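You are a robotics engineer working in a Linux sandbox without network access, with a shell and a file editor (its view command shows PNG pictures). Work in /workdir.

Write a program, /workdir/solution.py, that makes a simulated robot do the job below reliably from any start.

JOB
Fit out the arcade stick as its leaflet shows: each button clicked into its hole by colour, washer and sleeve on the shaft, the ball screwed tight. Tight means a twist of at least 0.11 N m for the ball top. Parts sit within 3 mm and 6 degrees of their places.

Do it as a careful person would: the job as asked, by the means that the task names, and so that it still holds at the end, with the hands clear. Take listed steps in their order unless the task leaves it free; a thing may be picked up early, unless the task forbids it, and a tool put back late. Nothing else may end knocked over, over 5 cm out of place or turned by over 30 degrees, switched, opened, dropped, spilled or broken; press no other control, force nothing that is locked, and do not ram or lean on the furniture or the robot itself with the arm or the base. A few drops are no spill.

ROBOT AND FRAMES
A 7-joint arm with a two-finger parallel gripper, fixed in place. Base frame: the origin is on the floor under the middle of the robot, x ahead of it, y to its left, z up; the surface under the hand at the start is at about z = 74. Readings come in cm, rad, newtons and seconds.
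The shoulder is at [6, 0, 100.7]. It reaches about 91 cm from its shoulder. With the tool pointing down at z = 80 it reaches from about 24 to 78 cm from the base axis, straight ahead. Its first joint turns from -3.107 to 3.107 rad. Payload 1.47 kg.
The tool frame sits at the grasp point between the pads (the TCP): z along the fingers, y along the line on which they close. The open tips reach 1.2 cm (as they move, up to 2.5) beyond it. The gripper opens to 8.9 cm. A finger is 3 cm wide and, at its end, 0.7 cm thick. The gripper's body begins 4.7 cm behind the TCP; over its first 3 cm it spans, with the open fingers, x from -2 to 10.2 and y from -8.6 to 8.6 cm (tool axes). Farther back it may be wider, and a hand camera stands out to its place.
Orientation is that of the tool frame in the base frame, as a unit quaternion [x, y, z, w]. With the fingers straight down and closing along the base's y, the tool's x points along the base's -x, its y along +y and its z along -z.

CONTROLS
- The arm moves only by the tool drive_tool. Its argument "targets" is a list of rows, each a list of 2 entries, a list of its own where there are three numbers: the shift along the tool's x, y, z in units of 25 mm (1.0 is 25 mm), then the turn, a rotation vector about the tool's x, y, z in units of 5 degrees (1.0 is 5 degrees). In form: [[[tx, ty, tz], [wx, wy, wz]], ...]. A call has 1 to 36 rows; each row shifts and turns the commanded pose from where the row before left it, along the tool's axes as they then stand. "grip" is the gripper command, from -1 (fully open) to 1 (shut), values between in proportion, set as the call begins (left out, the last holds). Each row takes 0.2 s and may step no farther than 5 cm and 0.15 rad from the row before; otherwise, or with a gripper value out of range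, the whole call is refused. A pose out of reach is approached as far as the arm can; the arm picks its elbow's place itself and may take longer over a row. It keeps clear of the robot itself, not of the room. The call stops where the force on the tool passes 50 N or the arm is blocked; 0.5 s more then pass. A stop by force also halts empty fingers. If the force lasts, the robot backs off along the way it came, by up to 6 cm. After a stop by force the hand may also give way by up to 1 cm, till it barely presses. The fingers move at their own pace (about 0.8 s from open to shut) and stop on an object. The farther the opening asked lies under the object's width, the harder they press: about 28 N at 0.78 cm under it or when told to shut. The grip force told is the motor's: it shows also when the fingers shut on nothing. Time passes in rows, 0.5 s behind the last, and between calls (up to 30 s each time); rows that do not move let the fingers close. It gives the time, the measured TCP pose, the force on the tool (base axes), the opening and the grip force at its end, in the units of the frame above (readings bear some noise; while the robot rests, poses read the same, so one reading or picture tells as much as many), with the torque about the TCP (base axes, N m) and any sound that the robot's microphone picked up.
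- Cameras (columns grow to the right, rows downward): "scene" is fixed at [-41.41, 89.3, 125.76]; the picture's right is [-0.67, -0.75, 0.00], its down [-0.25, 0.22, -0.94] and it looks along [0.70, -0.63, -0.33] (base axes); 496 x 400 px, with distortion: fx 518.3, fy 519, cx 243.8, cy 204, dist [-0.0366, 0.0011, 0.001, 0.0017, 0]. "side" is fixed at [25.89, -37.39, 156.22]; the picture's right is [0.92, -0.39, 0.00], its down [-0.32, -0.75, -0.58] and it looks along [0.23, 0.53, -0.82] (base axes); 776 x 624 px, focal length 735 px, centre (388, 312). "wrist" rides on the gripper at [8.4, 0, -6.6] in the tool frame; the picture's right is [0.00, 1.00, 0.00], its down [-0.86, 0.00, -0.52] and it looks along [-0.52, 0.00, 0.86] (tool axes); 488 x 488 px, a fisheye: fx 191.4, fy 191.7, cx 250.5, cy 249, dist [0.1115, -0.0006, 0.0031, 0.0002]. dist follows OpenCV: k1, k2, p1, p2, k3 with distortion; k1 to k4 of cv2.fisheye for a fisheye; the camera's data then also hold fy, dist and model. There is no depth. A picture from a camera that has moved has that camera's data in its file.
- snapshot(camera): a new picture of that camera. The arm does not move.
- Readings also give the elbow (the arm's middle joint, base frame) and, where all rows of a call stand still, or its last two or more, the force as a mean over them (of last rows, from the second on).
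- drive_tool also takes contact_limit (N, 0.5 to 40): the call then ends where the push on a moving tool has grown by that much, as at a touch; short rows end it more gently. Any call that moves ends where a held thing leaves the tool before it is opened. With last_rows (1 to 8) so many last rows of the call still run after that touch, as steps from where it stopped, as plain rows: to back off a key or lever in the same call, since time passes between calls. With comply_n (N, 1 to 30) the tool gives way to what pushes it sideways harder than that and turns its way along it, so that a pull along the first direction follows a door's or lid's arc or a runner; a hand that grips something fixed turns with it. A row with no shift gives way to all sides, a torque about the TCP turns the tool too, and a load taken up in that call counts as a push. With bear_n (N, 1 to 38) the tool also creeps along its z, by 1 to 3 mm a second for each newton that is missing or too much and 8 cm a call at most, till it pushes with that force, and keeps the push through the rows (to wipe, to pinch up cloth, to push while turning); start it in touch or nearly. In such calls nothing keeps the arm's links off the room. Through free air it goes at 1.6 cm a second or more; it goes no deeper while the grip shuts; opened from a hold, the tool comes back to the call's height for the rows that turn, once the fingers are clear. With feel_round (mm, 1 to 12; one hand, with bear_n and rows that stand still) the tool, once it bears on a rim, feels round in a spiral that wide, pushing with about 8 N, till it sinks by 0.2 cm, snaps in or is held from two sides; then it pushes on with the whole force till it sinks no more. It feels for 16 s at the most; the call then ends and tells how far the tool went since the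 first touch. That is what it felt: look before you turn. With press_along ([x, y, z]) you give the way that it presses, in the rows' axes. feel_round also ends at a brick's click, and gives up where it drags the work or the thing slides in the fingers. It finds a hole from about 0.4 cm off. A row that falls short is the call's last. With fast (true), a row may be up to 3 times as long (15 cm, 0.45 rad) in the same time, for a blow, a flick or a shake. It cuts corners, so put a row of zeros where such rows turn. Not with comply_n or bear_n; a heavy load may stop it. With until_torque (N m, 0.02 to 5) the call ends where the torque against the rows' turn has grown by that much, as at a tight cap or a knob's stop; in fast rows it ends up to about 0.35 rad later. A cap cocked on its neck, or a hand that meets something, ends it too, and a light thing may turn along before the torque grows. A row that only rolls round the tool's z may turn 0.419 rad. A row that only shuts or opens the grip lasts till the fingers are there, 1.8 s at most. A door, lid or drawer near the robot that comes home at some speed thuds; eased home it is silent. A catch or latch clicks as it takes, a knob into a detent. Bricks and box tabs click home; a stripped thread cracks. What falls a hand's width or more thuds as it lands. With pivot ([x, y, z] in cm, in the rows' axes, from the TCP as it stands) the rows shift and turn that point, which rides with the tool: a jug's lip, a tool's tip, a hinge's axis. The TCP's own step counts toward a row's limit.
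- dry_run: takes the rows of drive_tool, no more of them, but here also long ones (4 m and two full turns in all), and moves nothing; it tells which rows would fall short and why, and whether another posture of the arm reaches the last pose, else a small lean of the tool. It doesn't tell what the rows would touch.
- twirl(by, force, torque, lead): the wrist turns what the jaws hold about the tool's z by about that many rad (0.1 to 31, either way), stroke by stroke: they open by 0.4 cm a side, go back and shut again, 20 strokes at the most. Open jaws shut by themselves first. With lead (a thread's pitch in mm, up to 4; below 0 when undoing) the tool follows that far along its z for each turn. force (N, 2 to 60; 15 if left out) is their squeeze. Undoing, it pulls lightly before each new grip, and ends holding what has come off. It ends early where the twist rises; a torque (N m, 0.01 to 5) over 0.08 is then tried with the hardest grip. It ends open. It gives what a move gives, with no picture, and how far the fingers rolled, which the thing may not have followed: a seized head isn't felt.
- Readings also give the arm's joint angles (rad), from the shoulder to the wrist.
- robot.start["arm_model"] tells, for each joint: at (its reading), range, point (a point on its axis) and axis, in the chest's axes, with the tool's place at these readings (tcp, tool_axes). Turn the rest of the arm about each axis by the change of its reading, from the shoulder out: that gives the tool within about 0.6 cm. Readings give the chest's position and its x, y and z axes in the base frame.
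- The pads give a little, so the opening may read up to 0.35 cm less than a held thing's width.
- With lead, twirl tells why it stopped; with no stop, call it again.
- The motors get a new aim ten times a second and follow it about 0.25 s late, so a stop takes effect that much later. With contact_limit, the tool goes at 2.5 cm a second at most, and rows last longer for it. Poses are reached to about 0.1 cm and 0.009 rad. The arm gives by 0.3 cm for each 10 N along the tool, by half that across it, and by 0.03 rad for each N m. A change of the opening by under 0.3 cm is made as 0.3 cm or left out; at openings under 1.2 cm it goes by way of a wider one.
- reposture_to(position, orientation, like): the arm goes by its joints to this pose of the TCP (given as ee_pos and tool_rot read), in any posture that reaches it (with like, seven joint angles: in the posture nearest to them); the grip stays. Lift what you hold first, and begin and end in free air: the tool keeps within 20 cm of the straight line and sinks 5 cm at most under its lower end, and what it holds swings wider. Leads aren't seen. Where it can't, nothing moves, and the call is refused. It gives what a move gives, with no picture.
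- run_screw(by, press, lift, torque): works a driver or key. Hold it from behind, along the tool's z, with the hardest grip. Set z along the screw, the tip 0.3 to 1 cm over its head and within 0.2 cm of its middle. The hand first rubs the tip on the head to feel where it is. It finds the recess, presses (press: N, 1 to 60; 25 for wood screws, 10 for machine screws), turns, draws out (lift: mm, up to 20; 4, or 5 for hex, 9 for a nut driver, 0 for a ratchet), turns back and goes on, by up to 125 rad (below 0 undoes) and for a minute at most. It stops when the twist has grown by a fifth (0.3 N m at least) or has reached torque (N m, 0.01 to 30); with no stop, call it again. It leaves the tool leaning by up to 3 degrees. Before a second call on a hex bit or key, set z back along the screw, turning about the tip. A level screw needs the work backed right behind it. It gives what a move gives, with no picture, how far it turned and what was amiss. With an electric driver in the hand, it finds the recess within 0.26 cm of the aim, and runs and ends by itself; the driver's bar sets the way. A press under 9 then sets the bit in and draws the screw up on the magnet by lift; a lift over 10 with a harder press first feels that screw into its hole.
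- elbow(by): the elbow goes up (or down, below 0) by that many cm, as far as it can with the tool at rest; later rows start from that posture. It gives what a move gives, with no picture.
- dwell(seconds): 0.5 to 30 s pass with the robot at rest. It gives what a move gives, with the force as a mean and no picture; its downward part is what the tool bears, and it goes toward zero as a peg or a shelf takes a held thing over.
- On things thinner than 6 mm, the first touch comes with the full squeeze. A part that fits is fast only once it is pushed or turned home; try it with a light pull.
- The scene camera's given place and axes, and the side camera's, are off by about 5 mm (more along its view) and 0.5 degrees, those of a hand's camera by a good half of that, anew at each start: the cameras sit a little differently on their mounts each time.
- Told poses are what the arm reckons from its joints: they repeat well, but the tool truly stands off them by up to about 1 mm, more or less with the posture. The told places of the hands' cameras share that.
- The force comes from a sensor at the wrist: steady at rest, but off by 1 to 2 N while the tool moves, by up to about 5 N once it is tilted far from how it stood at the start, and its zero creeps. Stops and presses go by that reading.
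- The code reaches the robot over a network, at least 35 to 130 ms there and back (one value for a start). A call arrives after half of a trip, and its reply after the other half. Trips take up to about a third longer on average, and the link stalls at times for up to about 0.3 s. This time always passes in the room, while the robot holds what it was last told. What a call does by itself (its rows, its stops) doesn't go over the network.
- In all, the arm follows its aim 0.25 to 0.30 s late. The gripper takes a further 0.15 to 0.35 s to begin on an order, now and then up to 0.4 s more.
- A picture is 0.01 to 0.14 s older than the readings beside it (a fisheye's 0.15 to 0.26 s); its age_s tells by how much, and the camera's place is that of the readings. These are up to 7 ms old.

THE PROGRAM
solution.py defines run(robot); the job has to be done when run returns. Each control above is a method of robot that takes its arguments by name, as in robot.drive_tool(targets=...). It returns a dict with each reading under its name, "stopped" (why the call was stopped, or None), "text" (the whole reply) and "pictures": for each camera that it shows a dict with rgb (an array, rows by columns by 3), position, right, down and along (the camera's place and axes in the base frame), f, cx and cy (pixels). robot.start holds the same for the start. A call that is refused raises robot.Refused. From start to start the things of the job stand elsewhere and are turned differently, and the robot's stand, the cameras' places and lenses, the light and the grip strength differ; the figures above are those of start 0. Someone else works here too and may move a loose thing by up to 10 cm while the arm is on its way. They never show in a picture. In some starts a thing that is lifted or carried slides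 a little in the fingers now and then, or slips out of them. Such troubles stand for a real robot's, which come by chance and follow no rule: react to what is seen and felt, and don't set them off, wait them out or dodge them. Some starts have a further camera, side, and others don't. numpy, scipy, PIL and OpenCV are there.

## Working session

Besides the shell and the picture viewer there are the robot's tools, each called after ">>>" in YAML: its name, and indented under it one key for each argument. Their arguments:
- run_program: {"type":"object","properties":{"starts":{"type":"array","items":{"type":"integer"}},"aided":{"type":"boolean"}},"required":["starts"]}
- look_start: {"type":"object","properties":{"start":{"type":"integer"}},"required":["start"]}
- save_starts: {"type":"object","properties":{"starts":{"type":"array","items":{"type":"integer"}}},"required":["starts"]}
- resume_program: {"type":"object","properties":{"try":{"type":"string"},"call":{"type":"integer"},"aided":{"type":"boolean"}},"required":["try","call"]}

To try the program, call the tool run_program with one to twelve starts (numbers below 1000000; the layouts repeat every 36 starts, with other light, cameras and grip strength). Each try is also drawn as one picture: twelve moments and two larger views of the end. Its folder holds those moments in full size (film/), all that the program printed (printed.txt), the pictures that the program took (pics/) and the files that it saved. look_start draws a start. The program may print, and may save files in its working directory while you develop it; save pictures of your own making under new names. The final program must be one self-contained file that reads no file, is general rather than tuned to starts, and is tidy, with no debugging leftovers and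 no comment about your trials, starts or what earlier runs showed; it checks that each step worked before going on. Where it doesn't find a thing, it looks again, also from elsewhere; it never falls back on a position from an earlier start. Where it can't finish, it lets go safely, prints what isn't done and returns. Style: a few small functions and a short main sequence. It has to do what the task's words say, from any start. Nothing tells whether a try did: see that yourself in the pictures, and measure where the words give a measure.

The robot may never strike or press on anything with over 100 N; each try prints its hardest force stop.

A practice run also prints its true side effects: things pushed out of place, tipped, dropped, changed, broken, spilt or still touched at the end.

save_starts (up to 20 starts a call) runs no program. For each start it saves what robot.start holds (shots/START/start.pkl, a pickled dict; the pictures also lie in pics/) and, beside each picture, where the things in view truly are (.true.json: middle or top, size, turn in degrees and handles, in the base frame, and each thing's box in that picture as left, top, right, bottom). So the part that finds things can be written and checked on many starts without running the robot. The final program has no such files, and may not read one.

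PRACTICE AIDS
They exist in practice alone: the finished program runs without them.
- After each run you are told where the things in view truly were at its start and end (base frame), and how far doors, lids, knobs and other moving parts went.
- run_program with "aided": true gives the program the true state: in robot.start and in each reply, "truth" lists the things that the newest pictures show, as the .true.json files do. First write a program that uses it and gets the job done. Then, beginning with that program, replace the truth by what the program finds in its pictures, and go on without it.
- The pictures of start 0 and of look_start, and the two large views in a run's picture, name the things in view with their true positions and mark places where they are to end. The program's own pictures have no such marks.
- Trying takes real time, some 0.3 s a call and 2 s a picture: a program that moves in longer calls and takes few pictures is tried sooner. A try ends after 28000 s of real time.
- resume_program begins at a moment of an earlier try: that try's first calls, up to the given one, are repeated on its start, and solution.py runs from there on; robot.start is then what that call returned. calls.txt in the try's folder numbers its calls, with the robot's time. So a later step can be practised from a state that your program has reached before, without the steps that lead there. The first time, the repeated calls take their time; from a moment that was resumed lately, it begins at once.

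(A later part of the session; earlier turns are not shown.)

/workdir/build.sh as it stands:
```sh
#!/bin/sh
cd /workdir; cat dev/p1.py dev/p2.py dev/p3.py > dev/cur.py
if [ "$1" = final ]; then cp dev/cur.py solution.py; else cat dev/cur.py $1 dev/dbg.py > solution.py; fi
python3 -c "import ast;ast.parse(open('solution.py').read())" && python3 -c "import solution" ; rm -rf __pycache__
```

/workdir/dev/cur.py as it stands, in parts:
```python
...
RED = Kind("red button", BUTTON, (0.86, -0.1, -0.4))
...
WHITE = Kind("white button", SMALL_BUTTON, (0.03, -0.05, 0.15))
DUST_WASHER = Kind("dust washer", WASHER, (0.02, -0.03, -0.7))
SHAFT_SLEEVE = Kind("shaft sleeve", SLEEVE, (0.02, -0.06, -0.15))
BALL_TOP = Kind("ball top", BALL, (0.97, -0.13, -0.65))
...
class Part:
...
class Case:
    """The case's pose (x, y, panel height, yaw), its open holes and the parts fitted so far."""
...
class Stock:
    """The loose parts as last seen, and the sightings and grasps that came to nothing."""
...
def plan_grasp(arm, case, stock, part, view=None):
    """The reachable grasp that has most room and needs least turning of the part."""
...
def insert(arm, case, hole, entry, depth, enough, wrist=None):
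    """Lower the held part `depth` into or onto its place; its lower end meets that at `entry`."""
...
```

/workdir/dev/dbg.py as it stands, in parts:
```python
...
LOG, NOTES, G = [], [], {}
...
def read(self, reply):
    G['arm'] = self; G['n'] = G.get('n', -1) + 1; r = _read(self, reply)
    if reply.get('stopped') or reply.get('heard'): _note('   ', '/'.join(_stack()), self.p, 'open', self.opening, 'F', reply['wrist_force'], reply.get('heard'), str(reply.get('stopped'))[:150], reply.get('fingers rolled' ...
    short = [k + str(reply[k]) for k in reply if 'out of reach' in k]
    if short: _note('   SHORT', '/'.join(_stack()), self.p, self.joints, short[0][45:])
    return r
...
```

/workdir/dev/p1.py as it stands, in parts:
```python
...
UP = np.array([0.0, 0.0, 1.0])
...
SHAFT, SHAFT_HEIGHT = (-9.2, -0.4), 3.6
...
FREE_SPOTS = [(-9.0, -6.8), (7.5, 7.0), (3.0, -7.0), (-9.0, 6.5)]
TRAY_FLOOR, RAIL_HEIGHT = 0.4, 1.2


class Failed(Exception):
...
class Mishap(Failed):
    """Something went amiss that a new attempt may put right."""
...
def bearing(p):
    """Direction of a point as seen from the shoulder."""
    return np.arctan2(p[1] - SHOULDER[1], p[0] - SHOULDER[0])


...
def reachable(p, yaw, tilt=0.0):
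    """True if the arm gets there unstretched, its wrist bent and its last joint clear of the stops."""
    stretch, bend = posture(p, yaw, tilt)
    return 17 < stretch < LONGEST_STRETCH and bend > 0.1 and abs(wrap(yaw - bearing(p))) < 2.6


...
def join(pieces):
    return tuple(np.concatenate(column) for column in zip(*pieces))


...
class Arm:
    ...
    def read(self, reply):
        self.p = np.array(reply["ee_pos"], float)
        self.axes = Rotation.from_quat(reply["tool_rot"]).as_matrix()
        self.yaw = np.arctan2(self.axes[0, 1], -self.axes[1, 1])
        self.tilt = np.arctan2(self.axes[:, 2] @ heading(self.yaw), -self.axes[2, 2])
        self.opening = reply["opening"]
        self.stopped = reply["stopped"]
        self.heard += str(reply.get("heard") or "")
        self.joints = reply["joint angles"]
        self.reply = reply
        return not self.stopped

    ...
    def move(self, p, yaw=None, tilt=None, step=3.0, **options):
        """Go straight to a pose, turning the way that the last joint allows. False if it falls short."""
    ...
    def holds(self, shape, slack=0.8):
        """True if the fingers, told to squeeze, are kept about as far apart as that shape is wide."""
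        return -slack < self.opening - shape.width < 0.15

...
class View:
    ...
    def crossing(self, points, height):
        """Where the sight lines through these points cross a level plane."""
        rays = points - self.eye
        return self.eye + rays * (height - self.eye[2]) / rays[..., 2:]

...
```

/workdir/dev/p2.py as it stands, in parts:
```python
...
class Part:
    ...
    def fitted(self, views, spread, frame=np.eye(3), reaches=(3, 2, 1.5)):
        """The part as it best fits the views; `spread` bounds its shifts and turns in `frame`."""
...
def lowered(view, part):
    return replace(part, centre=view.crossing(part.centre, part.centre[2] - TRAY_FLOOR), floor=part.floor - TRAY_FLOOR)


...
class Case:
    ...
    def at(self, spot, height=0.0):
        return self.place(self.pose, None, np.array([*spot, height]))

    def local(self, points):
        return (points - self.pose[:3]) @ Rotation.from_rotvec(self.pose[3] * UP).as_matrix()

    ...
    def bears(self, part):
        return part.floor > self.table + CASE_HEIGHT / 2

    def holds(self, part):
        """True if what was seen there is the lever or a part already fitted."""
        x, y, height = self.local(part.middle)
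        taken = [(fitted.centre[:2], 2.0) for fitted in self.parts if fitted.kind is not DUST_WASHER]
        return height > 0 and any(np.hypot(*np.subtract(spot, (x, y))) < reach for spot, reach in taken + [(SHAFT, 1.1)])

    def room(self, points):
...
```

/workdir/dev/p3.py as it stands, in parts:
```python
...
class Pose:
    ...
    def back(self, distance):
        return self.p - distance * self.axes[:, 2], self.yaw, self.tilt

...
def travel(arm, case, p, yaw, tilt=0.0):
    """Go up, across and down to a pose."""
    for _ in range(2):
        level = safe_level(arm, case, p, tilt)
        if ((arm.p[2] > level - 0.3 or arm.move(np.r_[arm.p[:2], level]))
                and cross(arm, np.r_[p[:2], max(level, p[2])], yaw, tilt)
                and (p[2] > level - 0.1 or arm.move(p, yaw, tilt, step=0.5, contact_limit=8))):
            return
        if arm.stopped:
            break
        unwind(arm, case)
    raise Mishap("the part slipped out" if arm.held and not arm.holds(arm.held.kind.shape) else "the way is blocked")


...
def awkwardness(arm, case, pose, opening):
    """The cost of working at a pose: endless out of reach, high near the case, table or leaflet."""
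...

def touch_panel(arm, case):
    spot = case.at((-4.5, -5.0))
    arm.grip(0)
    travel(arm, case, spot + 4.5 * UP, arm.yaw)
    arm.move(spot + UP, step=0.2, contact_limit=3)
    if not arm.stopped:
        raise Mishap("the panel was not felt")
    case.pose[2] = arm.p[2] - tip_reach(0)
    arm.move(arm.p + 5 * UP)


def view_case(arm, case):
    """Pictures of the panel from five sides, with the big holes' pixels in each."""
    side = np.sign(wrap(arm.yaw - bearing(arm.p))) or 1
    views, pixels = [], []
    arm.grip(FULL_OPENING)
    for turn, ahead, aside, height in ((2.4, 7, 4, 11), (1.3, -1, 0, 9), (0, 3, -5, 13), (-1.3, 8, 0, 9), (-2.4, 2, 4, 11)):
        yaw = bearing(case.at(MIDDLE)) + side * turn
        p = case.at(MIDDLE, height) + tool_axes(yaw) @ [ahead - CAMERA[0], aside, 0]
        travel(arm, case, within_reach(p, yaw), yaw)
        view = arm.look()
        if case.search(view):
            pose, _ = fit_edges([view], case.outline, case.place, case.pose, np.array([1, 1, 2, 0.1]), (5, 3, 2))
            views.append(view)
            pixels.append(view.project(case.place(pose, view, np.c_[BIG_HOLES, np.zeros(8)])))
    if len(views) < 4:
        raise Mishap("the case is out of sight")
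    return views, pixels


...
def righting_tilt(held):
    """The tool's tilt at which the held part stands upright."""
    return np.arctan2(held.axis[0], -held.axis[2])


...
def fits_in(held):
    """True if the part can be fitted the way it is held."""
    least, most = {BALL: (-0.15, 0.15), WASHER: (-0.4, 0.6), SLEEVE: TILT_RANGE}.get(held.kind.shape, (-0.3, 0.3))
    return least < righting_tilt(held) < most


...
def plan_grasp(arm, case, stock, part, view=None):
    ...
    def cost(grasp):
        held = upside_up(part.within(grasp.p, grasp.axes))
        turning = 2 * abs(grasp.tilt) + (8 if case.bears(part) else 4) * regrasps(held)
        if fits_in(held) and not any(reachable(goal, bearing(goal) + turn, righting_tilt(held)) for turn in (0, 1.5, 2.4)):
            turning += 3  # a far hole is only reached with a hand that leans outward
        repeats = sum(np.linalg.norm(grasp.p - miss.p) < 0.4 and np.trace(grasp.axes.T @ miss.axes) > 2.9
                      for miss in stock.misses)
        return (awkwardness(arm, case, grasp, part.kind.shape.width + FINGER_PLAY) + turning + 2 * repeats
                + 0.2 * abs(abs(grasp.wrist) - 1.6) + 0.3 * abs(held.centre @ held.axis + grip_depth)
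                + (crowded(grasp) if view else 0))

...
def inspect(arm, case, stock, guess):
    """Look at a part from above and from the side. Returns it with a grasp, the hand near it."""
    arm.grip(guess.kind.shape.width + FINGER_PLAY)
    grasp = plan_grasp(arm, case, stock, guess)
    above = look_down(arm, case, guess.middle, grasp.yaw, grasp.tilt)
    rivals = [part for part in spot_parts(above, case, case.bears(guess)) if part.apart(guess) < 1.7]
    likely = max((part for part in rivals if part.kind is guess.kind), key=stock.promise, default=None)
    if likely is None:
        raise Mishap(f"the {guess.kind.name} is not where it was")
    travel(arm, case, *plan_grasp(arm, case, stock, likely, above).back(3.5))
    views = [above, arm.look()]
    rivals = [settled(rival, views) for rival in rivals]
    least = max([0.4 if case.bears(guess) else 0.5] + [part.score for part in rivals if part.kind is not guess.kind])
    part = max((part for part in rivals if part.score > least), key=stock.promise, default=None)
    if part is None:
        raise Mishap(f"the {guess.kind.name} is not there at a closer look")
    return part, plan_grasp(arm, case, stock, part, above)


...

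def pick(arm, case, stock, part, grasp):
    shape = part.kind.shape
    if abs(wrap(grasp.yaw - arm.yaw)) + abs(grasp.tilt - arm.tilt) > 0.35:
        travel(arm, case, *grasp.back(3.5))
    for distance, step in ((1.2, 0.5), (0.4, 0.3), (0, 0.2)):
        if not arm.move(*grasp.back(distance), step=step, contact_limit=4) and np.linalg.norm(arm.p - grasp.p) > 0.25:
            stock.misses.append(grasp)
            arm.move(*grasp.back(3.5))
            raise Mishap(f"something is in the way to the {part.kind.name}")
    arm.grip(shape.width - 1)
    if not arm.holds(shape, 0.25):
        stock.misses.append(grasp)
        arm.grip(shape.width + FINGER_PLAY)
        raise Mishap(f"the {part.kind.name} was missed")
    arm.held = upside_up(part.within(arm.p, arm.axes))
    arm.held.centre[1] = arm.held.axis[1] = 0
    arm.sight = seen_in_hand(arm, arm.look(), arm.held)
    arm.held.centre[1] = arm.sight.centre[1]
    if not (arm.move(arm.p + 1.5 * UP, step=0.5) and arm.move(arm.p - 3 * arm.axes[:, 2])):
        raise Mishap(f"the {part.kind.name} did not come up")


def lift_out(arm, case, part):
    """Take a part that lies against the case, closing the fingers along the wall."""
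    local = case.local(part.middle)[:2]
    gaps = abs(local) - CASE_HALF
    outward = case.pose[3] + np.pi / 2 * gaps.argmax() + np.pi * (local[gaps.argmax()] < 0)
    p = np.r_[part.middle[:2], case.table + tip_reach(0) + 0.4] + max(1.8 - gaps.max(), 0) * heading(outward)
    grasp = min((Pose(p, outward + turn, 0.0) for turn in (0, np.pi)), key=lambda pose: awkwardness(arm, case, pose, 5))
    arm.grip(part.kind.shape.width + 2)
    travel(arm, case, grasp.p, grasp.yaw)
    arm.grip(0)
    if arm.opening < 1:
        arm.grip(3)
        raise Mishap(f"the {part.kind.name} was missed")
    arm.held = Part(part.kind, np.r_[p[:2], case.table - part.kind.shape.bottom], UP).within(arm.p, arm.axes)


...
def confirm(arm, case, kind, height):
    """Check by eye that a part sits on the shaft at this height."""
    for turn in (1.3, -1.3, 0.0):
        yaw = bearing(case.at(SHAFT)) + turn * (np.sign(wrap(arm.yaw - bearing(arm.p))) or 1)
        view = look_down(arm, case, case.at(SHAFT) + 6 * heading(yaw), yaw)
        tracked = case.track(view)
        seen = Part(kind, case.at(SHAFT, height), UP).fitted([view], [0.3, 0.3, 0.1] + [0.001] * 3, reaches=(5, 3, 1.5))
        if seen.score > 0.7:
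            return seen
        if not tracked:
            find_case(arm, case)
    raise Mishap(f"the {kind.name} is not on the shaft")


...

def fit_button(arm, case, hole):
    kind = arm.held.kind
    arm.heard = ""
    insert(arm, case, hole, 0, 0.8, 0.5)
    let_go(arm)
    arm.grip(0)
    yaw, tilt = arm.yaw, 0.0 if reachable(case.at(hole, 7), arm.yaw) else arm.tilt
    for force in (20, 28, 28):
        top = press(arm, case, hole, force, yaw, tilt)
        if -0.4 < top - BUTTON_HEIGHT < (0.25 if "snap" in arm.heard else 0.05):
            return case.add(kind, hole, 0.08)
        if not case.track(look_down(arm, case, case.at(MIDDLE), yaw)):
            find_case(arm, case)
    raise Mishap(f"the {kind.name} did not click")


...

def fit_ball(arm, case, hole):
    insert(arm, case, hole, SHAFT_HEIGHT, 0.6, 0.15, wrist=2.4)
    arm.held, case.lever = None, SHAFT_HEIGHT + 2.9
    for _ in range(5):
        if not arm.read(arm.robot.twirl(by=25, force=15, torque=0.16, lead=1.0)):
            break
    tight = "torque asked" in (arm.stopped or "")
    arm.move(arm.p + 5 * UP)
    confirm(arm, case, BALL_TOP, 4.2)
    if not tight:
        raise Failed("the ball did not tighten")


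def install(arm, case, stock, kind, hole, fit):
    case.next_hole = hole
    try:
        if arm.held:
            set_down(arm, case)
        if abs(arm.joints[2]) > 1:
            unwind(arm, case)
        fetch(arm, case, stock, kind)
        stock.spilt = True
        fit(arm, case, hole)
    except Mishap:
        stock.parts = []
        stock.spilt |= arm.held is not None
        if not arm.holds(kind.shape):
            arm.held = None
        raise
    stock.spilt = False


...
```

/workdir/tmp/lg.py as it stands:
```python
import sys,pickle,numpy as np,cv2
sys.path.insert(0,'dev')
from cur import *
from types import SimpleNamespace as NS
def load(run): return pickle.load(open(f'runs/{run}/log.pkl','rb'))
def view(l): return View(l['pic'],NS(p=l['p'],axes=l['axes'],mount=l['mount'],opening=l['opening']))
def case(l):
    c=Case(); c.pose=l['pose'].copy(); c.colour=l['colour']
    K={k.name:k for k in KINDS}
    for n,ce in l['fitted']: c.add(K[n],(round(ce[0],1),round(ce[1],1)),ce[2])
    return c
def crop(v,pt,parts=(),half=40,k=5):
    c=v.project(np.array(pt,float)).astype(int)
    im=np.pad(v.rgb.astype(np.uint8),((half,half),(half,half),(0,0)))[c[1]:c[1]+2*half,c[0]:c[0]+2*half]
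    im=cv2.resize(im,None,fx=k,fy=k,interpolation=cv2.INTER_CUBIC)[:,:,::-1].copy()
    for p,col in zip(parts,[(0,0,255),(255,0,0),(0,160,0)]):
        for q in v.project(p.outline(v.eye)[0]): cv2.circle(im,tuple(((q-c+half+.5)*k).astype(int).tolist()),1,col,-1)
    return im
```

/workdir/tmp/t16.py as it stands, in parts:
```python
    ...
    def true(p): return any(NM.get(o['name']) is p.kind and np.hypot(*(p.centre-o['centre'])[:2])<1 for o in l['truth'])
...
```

```bash
cd /workdir && sed -n 1,30p runs/029_start39/notes.txt | cut -c1-200; sed -n 172,200p runs/029_start43/notes.txt | cut -c1-200; cat > tmp/t60.py <<'E'
import sys; sys.path.insert(0,'tmp')
from lg import *
L=load('029_start39'); 
a=np.hstack([L[i]['pic']['rgb'] for i in (12,13)])
L=load('029_start43')
b=np.hstack([L[i]['pic']['rgb'] for i in (64,77)])
cv2.imwrite('tmp/o.png',np.vstack([a,b])[:,:,::-1])
E
python3 tmp/t60.py
```

```text
    0.9 #2 find_case v0 
   28.6 #22     calibrate/touch_panel/move/drive [41.71, 28.16, 82.23] open 0.0 F [-0.3, 0.0, 0.5] None stopped in row 13: the force on the tool changed by as much as was asked; the commanded pose now
   29.7 #23   case v5 [-0.001  0.    -0.     0.   ] [0.99, 1.0, 0.99, 1.0, 0.99]
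   29.7 #23 calibrate v5  [46.434 23.745 79.76  -1.596] [ 0.177  -0.0401  0.2366 -0.0003 -0.0038  0.0029]
   43.6 #33   case v8 [ 0.003  0.003 -0.     0.001] [1.0]
   46.5 #36   case v9 [ 0.025 -0.02   0.    -0.   ] [0.99]
   51.5 #42 survey v11  516
   76.8 #50 settled v13 red button[44.16, -8.04, 76.44][0.0, -0.0, 1.0]s0.47
   76.8 #50 settled v13 red button[44.16, -8.04, 76.73][0.05, -0.02, -1.0]s0.25
   76.8 #50 settled v13 red button[44.91, -8.09, 76.02][0.95, 0.06, 0.3]s0.31
   76.8 #50 settled v13 red button[43.5, -8.46, 76.02][-0.81, -0.51, 0.29]s0.31
   76.8 #50 settled v13 red button[43.55, -8.06, 75.28][-0.78, -0.03, 0.62]s0.19
   76.8 #50 settled v13 ball top[44.15, -8.04, 75.81][0.0, -0.0, 1.0]s0.37
   76.8 #50 inspect RAISED the red button is not there at a closer look open 4.15 [44.17, -8.06, 81.91]
   76.8 #50 fetch RAISED the red button is not there at a closer look open 4.15 [44.17, -8.06, 81.91]
   89.4 #61   case v16 [ 0.008 -0.025  0.    -0.001] [1.0]
   92.3 #64   case v17 [-0.061  0.024 -0.    -0.002] [0.99]
   97.5 #70 survey v19  613
  124.4 #78 settled v21 red button[38.13, -0.93, 76.44][-0.0, -0.0, 1.0]s0.82
  124.4 #78 settled v21 red button[38.17, -0.82, 75.12][0.0, -0.0, -1.0]s0.70
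  124.4 #78 settled v21 red button[38.89, -0.94, 76.02][0.96, 0.14, 0.23]s0.44
  124.4 #78 settled v21 red button[37.46, -1.41, 76.02][-0.81, -0.59, -0.0]s0.44
  124.4 #78 settled v21 red button[37.64, -0.95, 76.37][-0.8, -0.02, 0.61]s0.40
  124.4 #78 settled v21 ball top[38.1, -0.94, 75.81][0.0, 0.0, 1.0]s0.69
  124.4 #78 inspect v21 red button[38.13, -0.93, 76.44][-0.0, -0.0, 1.0]s0.82 grasp rel1.65 t0
  131.2 #84 seen_in_hand v22 red button[-0.03, 0.04, 1.95][0.0, -0.0, -1.0]s0.89
  133.9 #86 pick v22  red button[0.01, 0.04, 2.04][-0.0, 0.0, -1.0]s0.82 3.26
  133.9 #86 fetch v22 
  133.9 #86 placing_pose v22 grasp rel1.65 t-1.5909683120954317e-06
  138.6 #90 seen_in_hand v23 red button[-0.07, 0.1, 1.95][-0.0, -0.0, -1.0]s0.85
  607.0 #449 survey v76  9
  634.5 #457 settled v78 ball top[36.17, 49.53, 75.81][0.0, -0.0, 1.0]s0.89
  634.5 #457 inspect v78 ball top[36.17, 49.53, 75.81][0.0, -0.0, 1.0]s0.89 grasp rel-1.95 t0.48
  646.7 #466 seen_in_hand v79 ball top[-0.97, 0.02, 1.59][0.46, 0.0, -0.89]s0.75
  649.1 #468 pick v79  ball top[-0.94, 0.02, 1.71][0.46, 0.0, -0.89]s0.89 3.44
  649.1 #468 placing_pose v79 grasp rel-1.95 t0.4795437110324474
  658.8 #472     fetch/set_down/move/drive [58.68, 33.27, 83.17] open 3.4 F [-0.1, 0.0, 1.3] None stopped in row 10: the force on the tool changed by as much as was asked; the commanded pose now lies 
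  661.4 #474 set_down v79 ball top[58.7, 33.29, 81.21][-0.0, 0.0, 1.0]s2.00
  670.4 #483 settled v81 ball top[58.55, 33.34, 81.21][-0.0, 0.0, 1.0]s0.84
  670.4 #483 inspect v81 ball top[58.55, 33.34, 81.21][-0.0, 0.0, 1.0]s0.84 grasp rel-2.10 t0
  676.8 #489 seen_in_hand v82 ball top[-0.02, 0.07, 1.57][0.0, -0.0, -1.0]s0.96
  679.1 #491 pick v82  ball top[-0.01, 0.07, 1.66][0.0, 0.0, -1.0]s0.84 3.48
  679.1 #491 fetch v82 
  679.1 #491 placing_pose v82 grasp rel2.40 t0.001443745456004643
  688.9 #495 seen_in_hand v83 ball top[-0.02, -0.01, 1.64][0.0, -0.0, -1.0]s0.92
  688.9 #495   case v83 [ 0.077  0.038  0.001 -0.002] [0.83]
  697.8 #500     fit_ball/insert/move/drive [51.85, 33.72, 86.19] open 3.48 F [0.3, 0.8, 1.1] None stopped in row 7: the force on the tool changed by as much as was asked; the commanded pose now lies 
  697.8 #500 insert v83  [-0.06, -0.03, -0.28] F [0.3, 0.8, 1.1]
  852.7 #503     run/persist/install/fit_ball [51.87, 33.77, 85.89] open 5.11 F [0.2, 0.4, 0.7] None the twist at the wrist rose to the torque asked for 0.72
  856.7 #507   case v84 [-0.054 -0.071  0.     0.003] [0.85]
  856.7 #507 confirm v84 ball top[51.79, 33.71, 83.94][0.0, 0.0, 1.0]s0.90
```

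View /workdir/tmp/o.png

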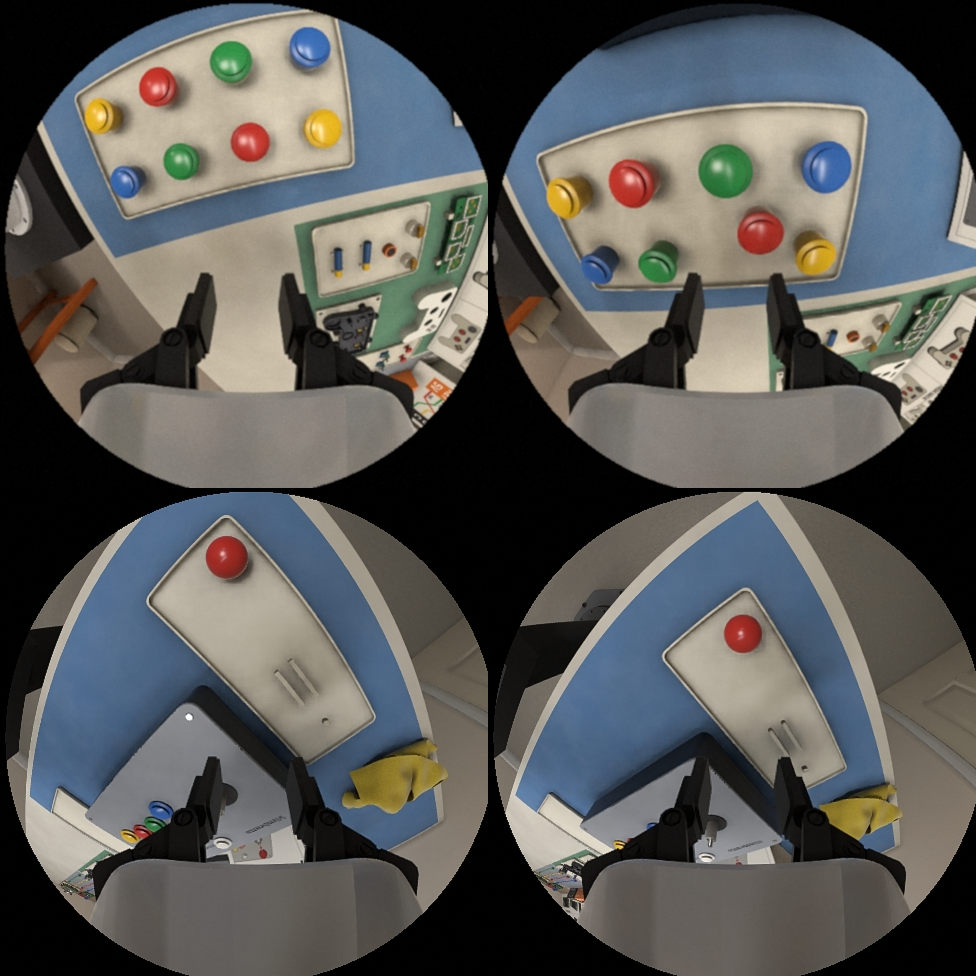

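```bash
cd /workdir && ./build.sh final && awk 'length>115{print FILENAME":"FNR": "length}' dev/p1.py dev/p2.py dev/p3.py; python3 -m pyflakes solution.py 2>&1 | head; python3 - <<'E'
import ast,re
src=open('/workdir/solution.py').read()
t=ast.parse(src)
names=[]
for n in ast.walk(t):
    if isinstance(n,(ast.FunctionDef,ast.ClassDef)): names.append(n.name)
for n in t.body:
    if isinstance(n,ast.Assign):
        for x in ast.walk(n.targets[0]):
            if isinstance(x,ast.Name): names.append(x.id)
    if isinstance(n,(ast.Import,ast.ImportFrom)):
        names+= [a.asname or a.name for a in n.names]
for n in ast.walk(t):
    if isinstance(n,ast.Attribute) and isinstance(n.ctx,ast.Store): names.append(n.attr)
for k in sorted(set(names)):
    c=len(re.findall(r'\b'+re.escape(k)+r'\b',src))
    if c<2: print('unused',k)
L=[(n.end_lineno-n.lineno+1,n.name) for n in ast.walk(t) if isinstance(n,ast.FunctionDef)]
print(sorted(L)[-12:],len(L))
print(len(re.findall(r'\.reply',src)))
E
ls shots | wc -l; ls shots | tr '\n' ' '
```

```text
dev/p2.py:191: 119
dev/p2.py:245: 121
dev/p3.py:91: 117
dev/p3.py:148: 124
dev/p3.py:321: 123
dev/p3.py:362: 117
dev/p3.py:380: 118
dev/p3.py:403: 120
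dev/p3.py:504: 120
python3.13: No module named pyflakes
[(18, 'fitted'), (18, 'search'), (19, 'crowding'), (19, 'fetch'), (19, 'plan_grasp'), (20, 'pick'), (21, 'calibrate'), (23, 'insert'), (24, 'outline'), (24, 'survey'), (27, 'spot_parts'), (29, 'fit_edges')] 131
1
36
0 1 10 11 12 13 14 15 16 17 18 19 2 20 21 22 23 24 25 26 27 28 29 3 30 31 32 33 34 35 4 5 6 7 8 9 
```

```bash
cd /workdir && ls shots/0 shots/0/pics; python3 - <<'E'
import json,glob
for f in sorted(glob.glob('/workdir/shots/0/pics/*.true.json')):
    d=json.load(open(f)); print(f, type(d)); 
    L=d if isinstance(d,list) else d.get('things',d)
    for t in L: print('  ',str(t)[:170])
    break
E
```

```text
shots/0:
pics
start.pkl

shots/0/pics:
000_scene.json
000_scene.png
000_scene.true.json
000_side.json
000_side.png
000_side.true.json
000_wrist.json
000_wrist.png
000_wrist.true.json
/workdir/shots/0/pics/000_scene.true.json <class 'dict'>
   {'name': 'arcade stick case', 'centre': [51.1, 18.4, 78.7], 'size': [30.0, 20.0, 9.4], 'yaw': -97.0, 'tilt': 0, 'foot_top_z': [74.0, 83.4], 'box': [127, 202, 272, 276]}
   {'name': 'dust washer', 'centre': [49.2, 42.0, 75.3], 'size': [3.8, 3.6, 0.2], 'yaw': -90.0, 'tilt': 0, 'foot_top_z': [75.2, 75.4], 'box': [110, 269, 128, 278]}
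   {'name': 'shaft sleeve', 'centre': [57.6, 42.3, 75.6], 'size': [1.4, 1.4, 2.4], 'yaw': -102.0, 'tilt': 0, 'foot_top_z': [74.4, 76.8], 'box': [96, 254, 102, 267]}
   {'name': 'red arcade button', 'centre': [50.5, -14.0, 75.8], 'size': [3.3, 3.3, 2.9], 'yaw': -83.0, 'tilt': 0, 'foot_top_z': [74.4, 77.3], 'box': [286, 204, 299, 217]}
   {'name': 'yellow arcade button', 'centre': [37.0, -8.7, 75.8], 'size': [3.3, 3.3, 2.9], 'yaw': -83.0, 'tilt': 0, 'foot_top_z': [74.4, 77.3], 'box': [312, 222, 324, 235]}
   {'name': 'green arcade button', 'centre': [44.2, -14.7, 75.8], 'size': [3.3, 3.3, 2.9], 'yaw': -83.0, 'tilt': 0, 'foot_top_z': [74.4, 77.3], 'box': [306, 209, 317, 222]}
   {'name': 'blue arcade button', 'centre': [56.1, -6.5, 75.8], 'size': [3.3, 3.3, 2.9], 'yaw': -83.0, 'tilt': 0, 'foot_top_z': [74.4, 77.3], 'box': [254, 206, 266, 217]}
   {'name': 'blue arcade button', 'centre': [37.8, -15.5, 75.8], 'size': [3.3, 3.3, 2.9], 'yaw': -83.0, 'tilt': 0, 'foot_top_z': [74.4, 77.3], 'box': [326, 215, 338, 227]}
   {'name': 'green arcade button', 'centre': [49.7, -7.2, 75.8], 'size': [3.3, 3.3, 2.9], 'yaw': -83.0, 'tilt': 0, 'foot_top_z': [74.4, 77.3], 'box': [272, 211, 284, 223]}
   {'name': 'red arcade button', 'centre': [43.4, -8.0, 75.8], 'size': [3.3, 3.3, 2.9], 'yaw': -83.0, 'tilt': 0, 'foot_top_z': [74.4, 77.3], 'box': [292, 216, 304, 229]}
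   {'name': 'yellow arcade button', 'centre': [56.9, -13.2, 75.8], 'size': [3.3, 3.3, 2.9], 'yaw': -83.0, 'tilt': 0, 'foot_top_z': [74.4, 77.3], 'box': [269, 200, 281, 212]}
   {'name': 'small white button', 'centre': [36.4, 42.0, 75.8], 'size': [2.7, 2.7, 2.9], 'yaw': -90.0, 'tilt': 0, 'foot_top_z': [74.4, 77.3], 'box': [145, 285, 159, 303]}
   {'name': 'ball top', 'centre': [42.6, 42.0, 76.0], 'size': [3.5, 3.5, 3.2], 'yaw': -90.0, 'tilt': 0, 'foot_top_z': [74.4, 77.6], 'box': [126, 273, 144, 291]}
   {'name': 'lever tray', 'centre': [46.0, 42.0, 74.6], 'size': [11.0, 26.4, 1.2], 'yaw': -90.0, 'tilt': 0, 'foot_top_z': [74.0, 75.2], 'box': [76, 254, 185, 318]}
```

```bash
cd /workdir && cat > tmp/t61.py <<'E'
import json,glob,numpy as np,pickle
rows=[]
for s in range(36):
    T={}
    for f in sorted(glob.glob(f'shots/{s}/pics/*.true.json')):
        d=json.load(open(f)); L=d.get('things',d)
        for t in L: T[(t['name'],tuple(t['centre']))]=t
    st=pickle.load(open(f'shots/{s}/start.pkl','rb'))
    c=[t for t in T.values() if t['name']=='arcade stick case'][0]
    P=np.array([t['centre'] for t in T.values() if 'button' in t['name'] and 'tray' not in t['name'] or t['name'] in('dust washer','shaft sleeve','ball top')])
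    sh=np.array(st['chest position'])
    r=np.hypot(P[:,0]-6,P[:,1])
    y=np.radians(c['yaw']); R=np.array([[np.cos(y),-np.sin(y)],[np.sin(y),np.cos(y)]])
    loc=(P[:,:2]-c['centre'][:2])@R
    print(s,c['centre'],c['yaw'],'r',round(np.hypot(c['centre'][0]-6,c['centre'][1]),1),'parts r',r.min().round(1),r.max().round(1),len(P),'loc x',loc[:,0].min().round(),loc[:,0].max().round(),'y',loc[:,1].min().round(),loc[:,1].max().round(),'chest',sh.round(1), 'ee',np.round(st['ee_pos']))
E
python3 tmp/t61.py
```

```text
0 [51.1, 18.4, 78.7] -97.0 r 48.7 parts r 32.2 66.7 12 loc x -25.0 35.0 y -17.0 10.0 chest [  0.   -0.  100.7] ee [ 31.  35. 107.]
1 [48.5, 8.8, 78.7] 93.0 r 43.4 parts r 35.4 61.7 12 loc x -33.0 25.0 y -10.0 13.0 chest [ -0.   -0.  100.7] ee [ 40.  35. 104.]
2 [48.4, 14.7, 78.7] -91.0 r 44.9 parts r 32.2 60.7 12 loc x -23.0 32.0 y -12.0 8.0 chest [  0.   -0.  100.7] ee [ 25.  29. 107.]
3 [46.4, 23.7, 78.7] -91.0 r 46.8 parts r 25.7 64.5 12 loc x -23.0 32.0 y -15.0 5.0 chest [  0.    0.  100.7] ee [ 21.  38. 109.]
4 [24.9, 50.1, 78.7] -52.0 r 53.5 parts r 38.3 80.8 12 loc x -33.0 34.0 y -14.0 13.0 chest [  0.   -0.  100.7] ee [  7.  41. 102.]
5 [50.3, 13.4, 78.7] -87.0 r 46.3 parts r 32.5 66.0 12 loc x -31.0 32.0 y -15.0 6.0 chest [  0.    0.  100.7] ee [ 48.  10. 100.]
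6 [26.4, 51.2, 78.7] -33.0 r 55.1 parts r 39.6 79.8 12 loc x -31.0 32.0 y -18.0 14.0 chest [  0.    0.  100.7] ee [ -4.  52. 107.]
7 [52.0, 24.5, 78.7] -92.0 r 52.1 parts r 31.4 69.9 12 loc x -24.0 34.0 y -16.0 6.0 chest [  0.   -0.  100.7] ee [ 49. -10. 105.]
8 [45.7, 21.9, 78.7] -89.0 r 45.3 parts r 25.5 70.4 12 loc x -32.0 31.0 y -15.0 6.0 chest [ -0.    0.  100.7] ee [ 45. -11. 102.]
9 [43.8, 10.9, 78.7] -86.0 r 39.3 parts r 27.7 59.3 12 loc x -27.0 29.0 y -15.0 10.0 chest [ -0.    0.  100.7] ee [ 39.   2. 105.]
10 [36.3, 44.7, 78.7] -46.0 r 54.0 parts r 40.8 66.5 12 loc x -28.0 30.0 y -16.0 5.0 chest [ -0.    0.  100.7] ee [ 42.  27. 104.]
11 [51.3, 22.2, 78.7] -86.0 r 50.4 parts r 30.4 65.6 12 loc x -26.0 30.0 y -17.0 6.0 chest [ -0.   -0.  100.7] ee [ 22.  28. 109.]
12 [24.9, 51.1, 78.7] -43.0 r 54.5 parts r 38.9 72.2 12 loc x -24.0 32.0 y -12.0 8.0 chest [ -0.   -0.  100.7] ee [ -5.  44. 107.]
13 [33.7, 52.1, 78.7] -52.0 r 59.0 parts r 42.3 77.4 12 loc x -28.0 33.0 y -17.0 8.0 chest [  0.   -0.  100.7] ee [ 15.  46. 106.]
14 [48.5, 22.9, 78.7] -87.0 r 48.3 parts r 31.7 64.7 12 loc x -25.0 31.0 y -12.0 7.0 chest [  0.   -0.  100.7] ee [ 49.   4. 104.]
15 [32.2, 55.5, 78.7] -41.0 r 61.4 parts r 42.6 75.5 12 loc x -27.0 30.0 y -18.0 6.0 chest [  0.    0.  100.7] ee [ 27.  29. 106.]
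16 [51.5, 11.3, 78.7] -86.0 r 46.9 parts r 34.5 62.2 12 loc x -29.0 29.0 y -15.0 5.0 chest [ -0.    0.  100.7] ee [ 41. -30. 108.]
17 [26.4, 59.4, 78.7] -48.0 r 62.8 parts r 44.1 75.1 12 loc x -24.0 34.0 y -16.0 9.0 chest [  0.    0.  100.7] ee [  5.  36. 107.]
18 [33.9, 58.5, 78.7] -50.0 r 64.8 parts r 48.8 80.5 12 loc x -24.0 32.0 y -16.0 10.0 chest [  0.    0.  100.7] ee [  9.  42. 102.]
19 [50.8, 11.7, 78.7] -83.0 r 46.3 parts r 31.8 61.8 12 loc x -27.0 30.0 y -19.0 6.0 chest [  0.    0.  100.7] ee [ 46.   8. 104.]
20 [48.0, 16.9, 78.7] -99.0 r 45.3 parts r 31.5 68.7 12 loc x -33.0 33.0 y -15.0 13.0 chest [ -0.    0.  100.7] ee [ 46.  21. 107.]
21 [23.7, 58.1, 78.7] -48.0 r 60.7 parts r 39.4 72.0 12 loc x -22.0 34.0 y -18.0 7.0 chest [  0.    0.  100.7] ee [ 44.  14. 101.]
22 [49.4, 28.4, 78.7] 97.0 r 51.9 parts r 31.0 75.3 12 loc x -32.0 27.0 y -10.0 16.0 chest [  0.    0.  100.7] ee [ 39.  37. 106.]
23 [43.8, 17.9, 78.7] -103.0 r 41.8 parts r 26.8 62.4 12 loc x -28.0 35.0 y -18.0 14.0 chest [  0.   -0.  100.7] ee [ 39.   2. 106.]
24 [29.7, 54.3, 78.7] -44.0 r 59.2 parts r 41.8 80.3 12 loc x -27.0 31.0 y -14.0 9.0 chest [  0.   -0.  100.7] ee [ 42.  15. 104.]
25 [50.0, 14.6, 78.7] -91.0 r 46.4 parts r 32.9 59.5 12 loc x -22.0 34.0 y -14.0 7.0 chest [  0.   -0.  100.7] ee [ 41.  -9. 103.]
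26 [49.6, 14.5, 78.7] -90.0 r 45.9 parts r 33.2 65.0 12 loc x -26.0 34.0 y -13.0 7.0 chest [  0.    0.  100.7] ee [ 47.  21. 111.]
27 [55.9, 28.3, 78.7] -98.0 r 57.4 parts r 37.7 78.9 12 loc x -27.0 33.0 y -18.0 11.0 chest [  0.   -0.  100.7] ee [ 45.   9. 110.]
28 [37.5, 57.4, 78.7] -46.0 r 65.5 parts r 47.8 77.3 12 loc x -23.0 31.0 y -16.0 4.0 chest [ -0.    0.  100.7] ee [ 29.  35. 102.]
29 [30.8, 54.8, 78.7] -35.0 r 60.2 parts r 42.3 76.9 12 loc x -28.0 30.0 y -19.0 7.0 chest [  0.    0.  100.7] ee [  3.  41. 108.]
30 [35.8, 47.8, 78.7] -41.0 r 56.3 parts r 44.1 71.0 12 loc x -24.0 32.0 y -15.0 10.0 chest [  0.    0.  100.7] ee [ 30.  30. 103.]
31 [24.1, 56.9, 78.7] -40.0 r 59.7 parts r 38.4 75.9 12 loc x -25.0 32.0 y -17.0 5.0 chest [ -0.    0.  100.7] ee [  0.  36. 106.]
32 [30.1, 54.6, 78.7] -35.0 r 59.7 parts r 42.1 79.1 12 loc x -28.0 31.0 y -19.0 10.0 chest [  0.    0.  100.7] ee [ 14.  34. 106.]
33 [27.4, 60.6, 78.7] -49.0 r 64.3 parts r 41.9 81.3 12 loc x -23.0 31.0 y -17.0 5.0 chest [ -0.   -0.  100.7] ee [ 21.  44. 104.]
34 [29.0, 56.4, 78.7] -43.0 r 60.9 parts r 43.3 79.6 12 loc x -25.0 36.0 y -14.0 8.0 chest [ -0.    0.  100.7] ee [ -5.  42. 109.]
35 [24.1, 57.0, 78.7] -46.0 r 59.8 parts r 37.0 75.2 12 loc x -24.0 33.0 y -16.0 5.0 chest [ -0.   -0.  100.7] ee [ 46.  25. 101.]
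```

```bash
cd /workdir && cat > tmp/t62.py <<'E'
import sys; sys.path.insert(0,'tmp')
from lg import *
arm=NS(yaw=0.,p=np.array([45.,0,90]))
for kind,h in ((RED,2.48),(WHITE,2.48),(DUST_WASHER,1.28),(SHAFT_SLEEVE,1.6),(BALL_TOP,1.85)):
    out=[]
    for r in (19,21,23,25,30,60,66,70,74,78,80,82,84,86,88):
        c=Case(); c.pose=np.array([max(r-10,40)+6.,28,79.8,-np.pi/2]) 
        p=Part(kind,np.array([6.+r,0,74+h]),UP,1,74.4)
        try:
            g=plan_grasp(arm,c,Stock(),p); out.append(f'{r}:t{g.tilt}/w{g.wrist:.1f}')
        except Failed: out.append(f'{r}:X')
    print(kind.name,' '.join(out))
# holes
for r in range(66,82,2):
    g=np.array([6.+r,0,79.8+7])
    print(r,[ (t,[reachable(g,turn,t) for turn in (0,1.5,2.4)]) for t in (0,.15,.24,-.15,-.24)])
E
python3 tmp/t62.py
```

```text
red button 19:t-0.24/w0.6 21:t-0.24/w-1.0 23:t0.12/w2.1 25:t0/w-1.5 30:t0/w-1.5 60:t0/w-1.5 66:t0/w-1.5 70:t0/w-1.5 74:t0.24/w-0.8 78:t0.36/w-0.6 80:t0.48/w0.5 82:t0.64/w-0.6 84:t0.64/w-0.3 86:t0.8/w-0.3 88:X
white button 19:t-0.24/w-0.6 21:t-0.24/w-1.0 23:t0.12/w2.1 25:t0/w-1.5 30:t0/w-1.5 60:t0/w-1.5 66:t0/w-1.5 70:t0/w-1.5 74:t0.24/w-0.8 78:t0.36/w-0.6 80:t0.48/w-0.5 82:t0.64/w-0.6 84:t0.64/w-0.3 86:t0.8/w-0.3 88:X
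dust washer 19:t-0.24/w-0.4 21:t-0.24/w-1.0 23:t0.12/w2.1 25:t0/w-1.5 30:t0/w-1.5 60:t0/w-1.1 66:t0/w-1.1 70:t0/w-1.1 74:t0.24/w0.8 78:t0.48/w-0.2 80:t0.48/w-0.2 82:t0.64/w0.3 84:t0.64/w-0.3 86:t0.8/w-0.3 88:X
shaft sleeve 19:t-0.24/w-0.4 21:t-0.24/w-1.0 23:t0.12/w-2.1 25:t0/w-1.5 30:t0/w-1.5 60:t0/w-1.5 66:t0/w-1.5 70:t0/w-1.5 74:t0.24/w0.9 78:t0.36/w-0.6 80:t0.48/w-0.5 82:t0.48/w-0.0 84:t0.64/w-0.3 86:t0.8/w-0.3 88:X
ball top 19:t-0.24/w0.5 21:t-0.24/w-1.1 23:t0.12/w2.1 25:t0/w-1.5 30:t0/w-1.5 60:t0/w-1.5 66:t0/w-1.5 70:t0/w-1.5 74:t0.24/w0.7 78:t0.48/w-0.1 80:t0.48/w-0.1 82:t0.64/w0.3 84:t0.64/w0.2 86:t0.8/w-0.2 88:X
66 [(0, [np.True_, np.True_, np.True_]), (0.15, [np.True_, np.True_, np.True_]), (0.24, [np.True_, np.True_, np.False_]), (-0.15, [np.True_, np.True_, np.True_]), (-0.24, [np.False_, np.True_, np.True_])]
68 [(0, [np.True_, np.True_, np.True_]), (0.15, [np.True_, np.True_, np.False_]), (0.24, [np.True_, np.True_, np.False_]), (-0.15, [np.False_, np.True_, np.True_]), (-0.24, [np.False_, np.True_, np.True_])]
70 [(0, [np.True_, np.True_, np.True_]), (0.15, [np.True_, np.True_, np.False_]), (0.24, [np.True_, np.True_, np.False_]), (-0.15, [np.False_, np.True_, np.True_]), (-0.24, [np.False_, np.False_, np.True_])]
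72 [(0, [np.False_, np.False_, np.False_]), (0.15, [np.True_, np.False_, np.False_]), (0.24, [np.True_, np.False_, np.False_]), (-0.15, [np.False_, np.False_, np.True_]), (-0.24, [np.False_, np.False_, np.True_])]
74 [(0, [np.False_, np.False_, np.False_]), (0.15, [np.True_, np.False_, np.False_]), (0.24, [np.True_, np.False_, np.False_]), (-0.15, [np.False_, np.False_, np.False_]), (-0.24, [np.False_, np.False_, np.True_])]
76 [(0, [np.False_, np.False_, np.False_]), (0.15, [np.False_, np.False_, np.False_]), (0.24, [np.True_, np.False_, np.False_]), (-0.15, [np.False_, np.False_, np.False_]), (-0.24, [np.False_, np.False_, np.False_])]
78 [(0, [np.False_, np.False_, np.False_]), (0.15, [np.False_, np.False_, np.False_]), (0.24, [np.False_, np.False_, np.False_]), (-0.15, [np.False_, np.False_, np.False_]), (-0.24, [np.False_, np.False_, np.False_])]
80 [(0, [np.False_, np.False_, np.False_]), (0.15, [np.False_, np.False_, np.False_]), (0.24, [np.False_, np.False_, np.False_]), (-0.15, [np.False_, np.False_, np.False_]), (-0.24, [np.False_, np.False_, np.False_])]
```

```bash
cd /workdir && cp -r dev dev_bak_029 && python3 - <<'E'
def sub(f,a,b):
    s=open(f).read(); assert s.count(a)==1,(f,a,s.count(a)); open(f,'w').write(s.replace(a,b))
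sub('dev/p1.py',"        self.reply = reply\n","")
sub('dev/dbg.py',"G['arm'] = self; G['n']","self.reply = reply; G['arm'] = self; G['n']")
sub('dev/p2.py',"""    return replace(part, centre=view.crossing(part.centre, part.centre[2] - TRAY_FLOOR), floor=part.floor - TRAY_FLOOR)
""","""    \"\"\"The same sighting, taken to rest on the mat instead of a tray.\"\"\"
    centre = view.crossing(part.centre, part.centre[2] - TRAY_FLOOR)
    return replace(part, centre=centre, floor=part.floor - TRAY_FLOOR)
""")
sub('dev/p2.py',"""        x, y, height = self.local(part.middle)
        taken = [(fitted.centre[:2], 2.0) for fitted in self.parts if fitted.kind is not DUST_WASHER]
        return height > 0 and any(np.hypot(*np.subtract(spot, (x, y))) < reach for spot, reach in taken + [(SHAFT, 1.1)])
""","""        local = self.local(part.middle)
        taken = [(fitted.centre[:2], 2.0) for fitted in self.parts if fitted.kind is not DUST_WASHER]
        taken.append((SHAFT, 1.1))
        return local[2] > 0 and any(np.linalg.norm(local[:2] - spot) < reach for spot, reach in taken)
""")
sub('dev/p3.py',"""    raise Mishap("the part slipped out" if arm.held and not arm.holds(arm.held.kind.shape) else "the way is blocked")
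""","""    slipped = arm.held and not arm.holds(arm.held.kind.shape)
    raise Mishap("the part slipped out" if slipped else "the way is blocked")
""")
sub('dev/p3.py',"""    for turn, ahead, aside, height in ((2.4, 7, 4, 11), (1.3, -1, 0, 9), (0, 3, -5, 13), (-1.3, 8, 0, 9), (-2.4, 2, 4, 11)):
""","""    stations = (2.4, 7, 4, 11), (1.3, -1, 0, 9), (0, 3, -5, 13), (-1.3, 8, 0, 9), (-2.4, 2, 4, 11)
    for turn, ahead, aside, height in stations:
""")
sub('dev/p3.py',"""        if fits_in(held) and not any(reachable(goal, bearing(goal) + turn, righting_tilt(held)) for turn in (0, 1.5, 2.4)):
""","""        if fits_in(held) and not any(reachable(goal, bearing(goal) + turn, righting_tilt(held))
                                     for turn in (0, 1.5, 2.4)):
""")
sub('dev/p3.py',"""    least = max([0.4 if case.bears(guess) else 0.5] + [part.score for part in rivals if part.kind is not guess.kind])
""","""    others = [part.score for part in rivals if part.kind is not guess.kind]
    least = max(others + [0.4 if case.bears(guess) else 0.5])
""")
sub('dev/p3.py',"""        if not arm.move(*grasp.back(distance), step=step, contact_limit=4) and np.linalg.norm(arm.p - grasp.p) > 0.25:
""","""        arrived = arm.move(*grasp.back(distance), step=step, contact_limit=4)
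        if not arrived and np.linalg.norm(arm.p - grasp.p) > 0.25:
""")
sub('dev/p3.py',"""    grasp = min((Pose(p, outward + turn, 0.0) for turn in (0, np.pi)), key=lambda pose: awkwardness(arm, case, pose, 5))
""","""    grasps = [Pose(p, outward + turn, 0.0) for turn in (0, np.pi)]
    grasp = min(grasps, key=lambda pose: awkwardness(arm, case, pose, 5))
""")
sub('dev/p3.py',"""        seen = Part(kind, case.at(SHAFT, height), UP).fitted([view], [0.3, 0.3, 0.1] + [0.001] * 3, reaches=(5, 3, 1.5))
""","""        expected = Part(kind, case.at(SHAFT, height), UP)
        seen = expected.fitted([view], [0.3, 0.3, 0.1] + [0.001] * 3, reaches=(5, 3, 1.5))
""")
# short docstrings where the purpose is not plain from the name
sub('dev/p3.py','''def touch_panel(arm, case):
''','''def touch_panel(arm, case):
    """Feel the panel's height with the shut fingers."""
''')
sub('dev/p3.py','''def pick(arm, case, stock, part, grasp):
''','''def pick(arm, case, stock, part, grasp):
    """Close on the part, check the grip and lift it."""
''')
sub('dev/p3.py','''def fit_button(arm, case, hole):
''','''def fit_button(arm, case, hole):
    """Set the button into its hole and press until it is heard or felt to be home."""
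''')
sub('dev/p3.py','''def fit_ball(arm, case, hole):
''','''def fit_ball(arm, case, hole):
    """Set the ball on the thread and turn it until the twist is reached."""
''')
sub('dev/p3.py','''def install(arm, case, stock, kind, hole, fit):
''','''def install(arm, case, stock, kind, hole, fit):
    """Fetch and fit one part. After a mishap, the bench is looked over afresh."""
''')
sub('dev/p1.py',"TRAY_FLOOR, RAIL_HEIGHT = 0.4, 1.2\n","TRAY_FLOOR, RAIL_HEIGHT = 0.4, 1.2\nBALL_TWIST = 0.16  # N m, with a margin over the 0.11 that counts as tight\n")
sub('dev/p3.py',"torque=0.16","torque=BALL_TWIST")
E
./build.sh final && awk 'length>115{print FILENAME":"FNR": "length}' solution.py; wc -l solution.py; grep -n "#" solution.py | grep -v -- "-----"
```

```text
1234 solution.py
19:# The robot; the camera's place is given in the tool frame.
27:# The case: x runs from the lever to the buttons, y towards the START button.
34:MIDDLE = (3.0, 0.0)  # of the hole pattern
37:BALL_TWIST = 0.16  # N m, with a margin over the 0.11 that counts as tight
323:    profile: tuple      # (radius, height), from the bottom up
324:    overlap: float      # how far the finger tips reach past the grip
325:    ends: tuple = ()    # (radius, height) of circles that stand out on an end turned to the eye
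326:    rim: tuple = ()     # (radius, height) of an edge that also shows inside the outline
482:            if shape is SLEEVE and len(axes) == 1:  # a standing sleeve is a light ring round a dark bore
908:    # The washer's rails run along its tray, and the fingers have to close across them.
928:            turning += 3  # a far hole is only reached with a hand that leans outward
```

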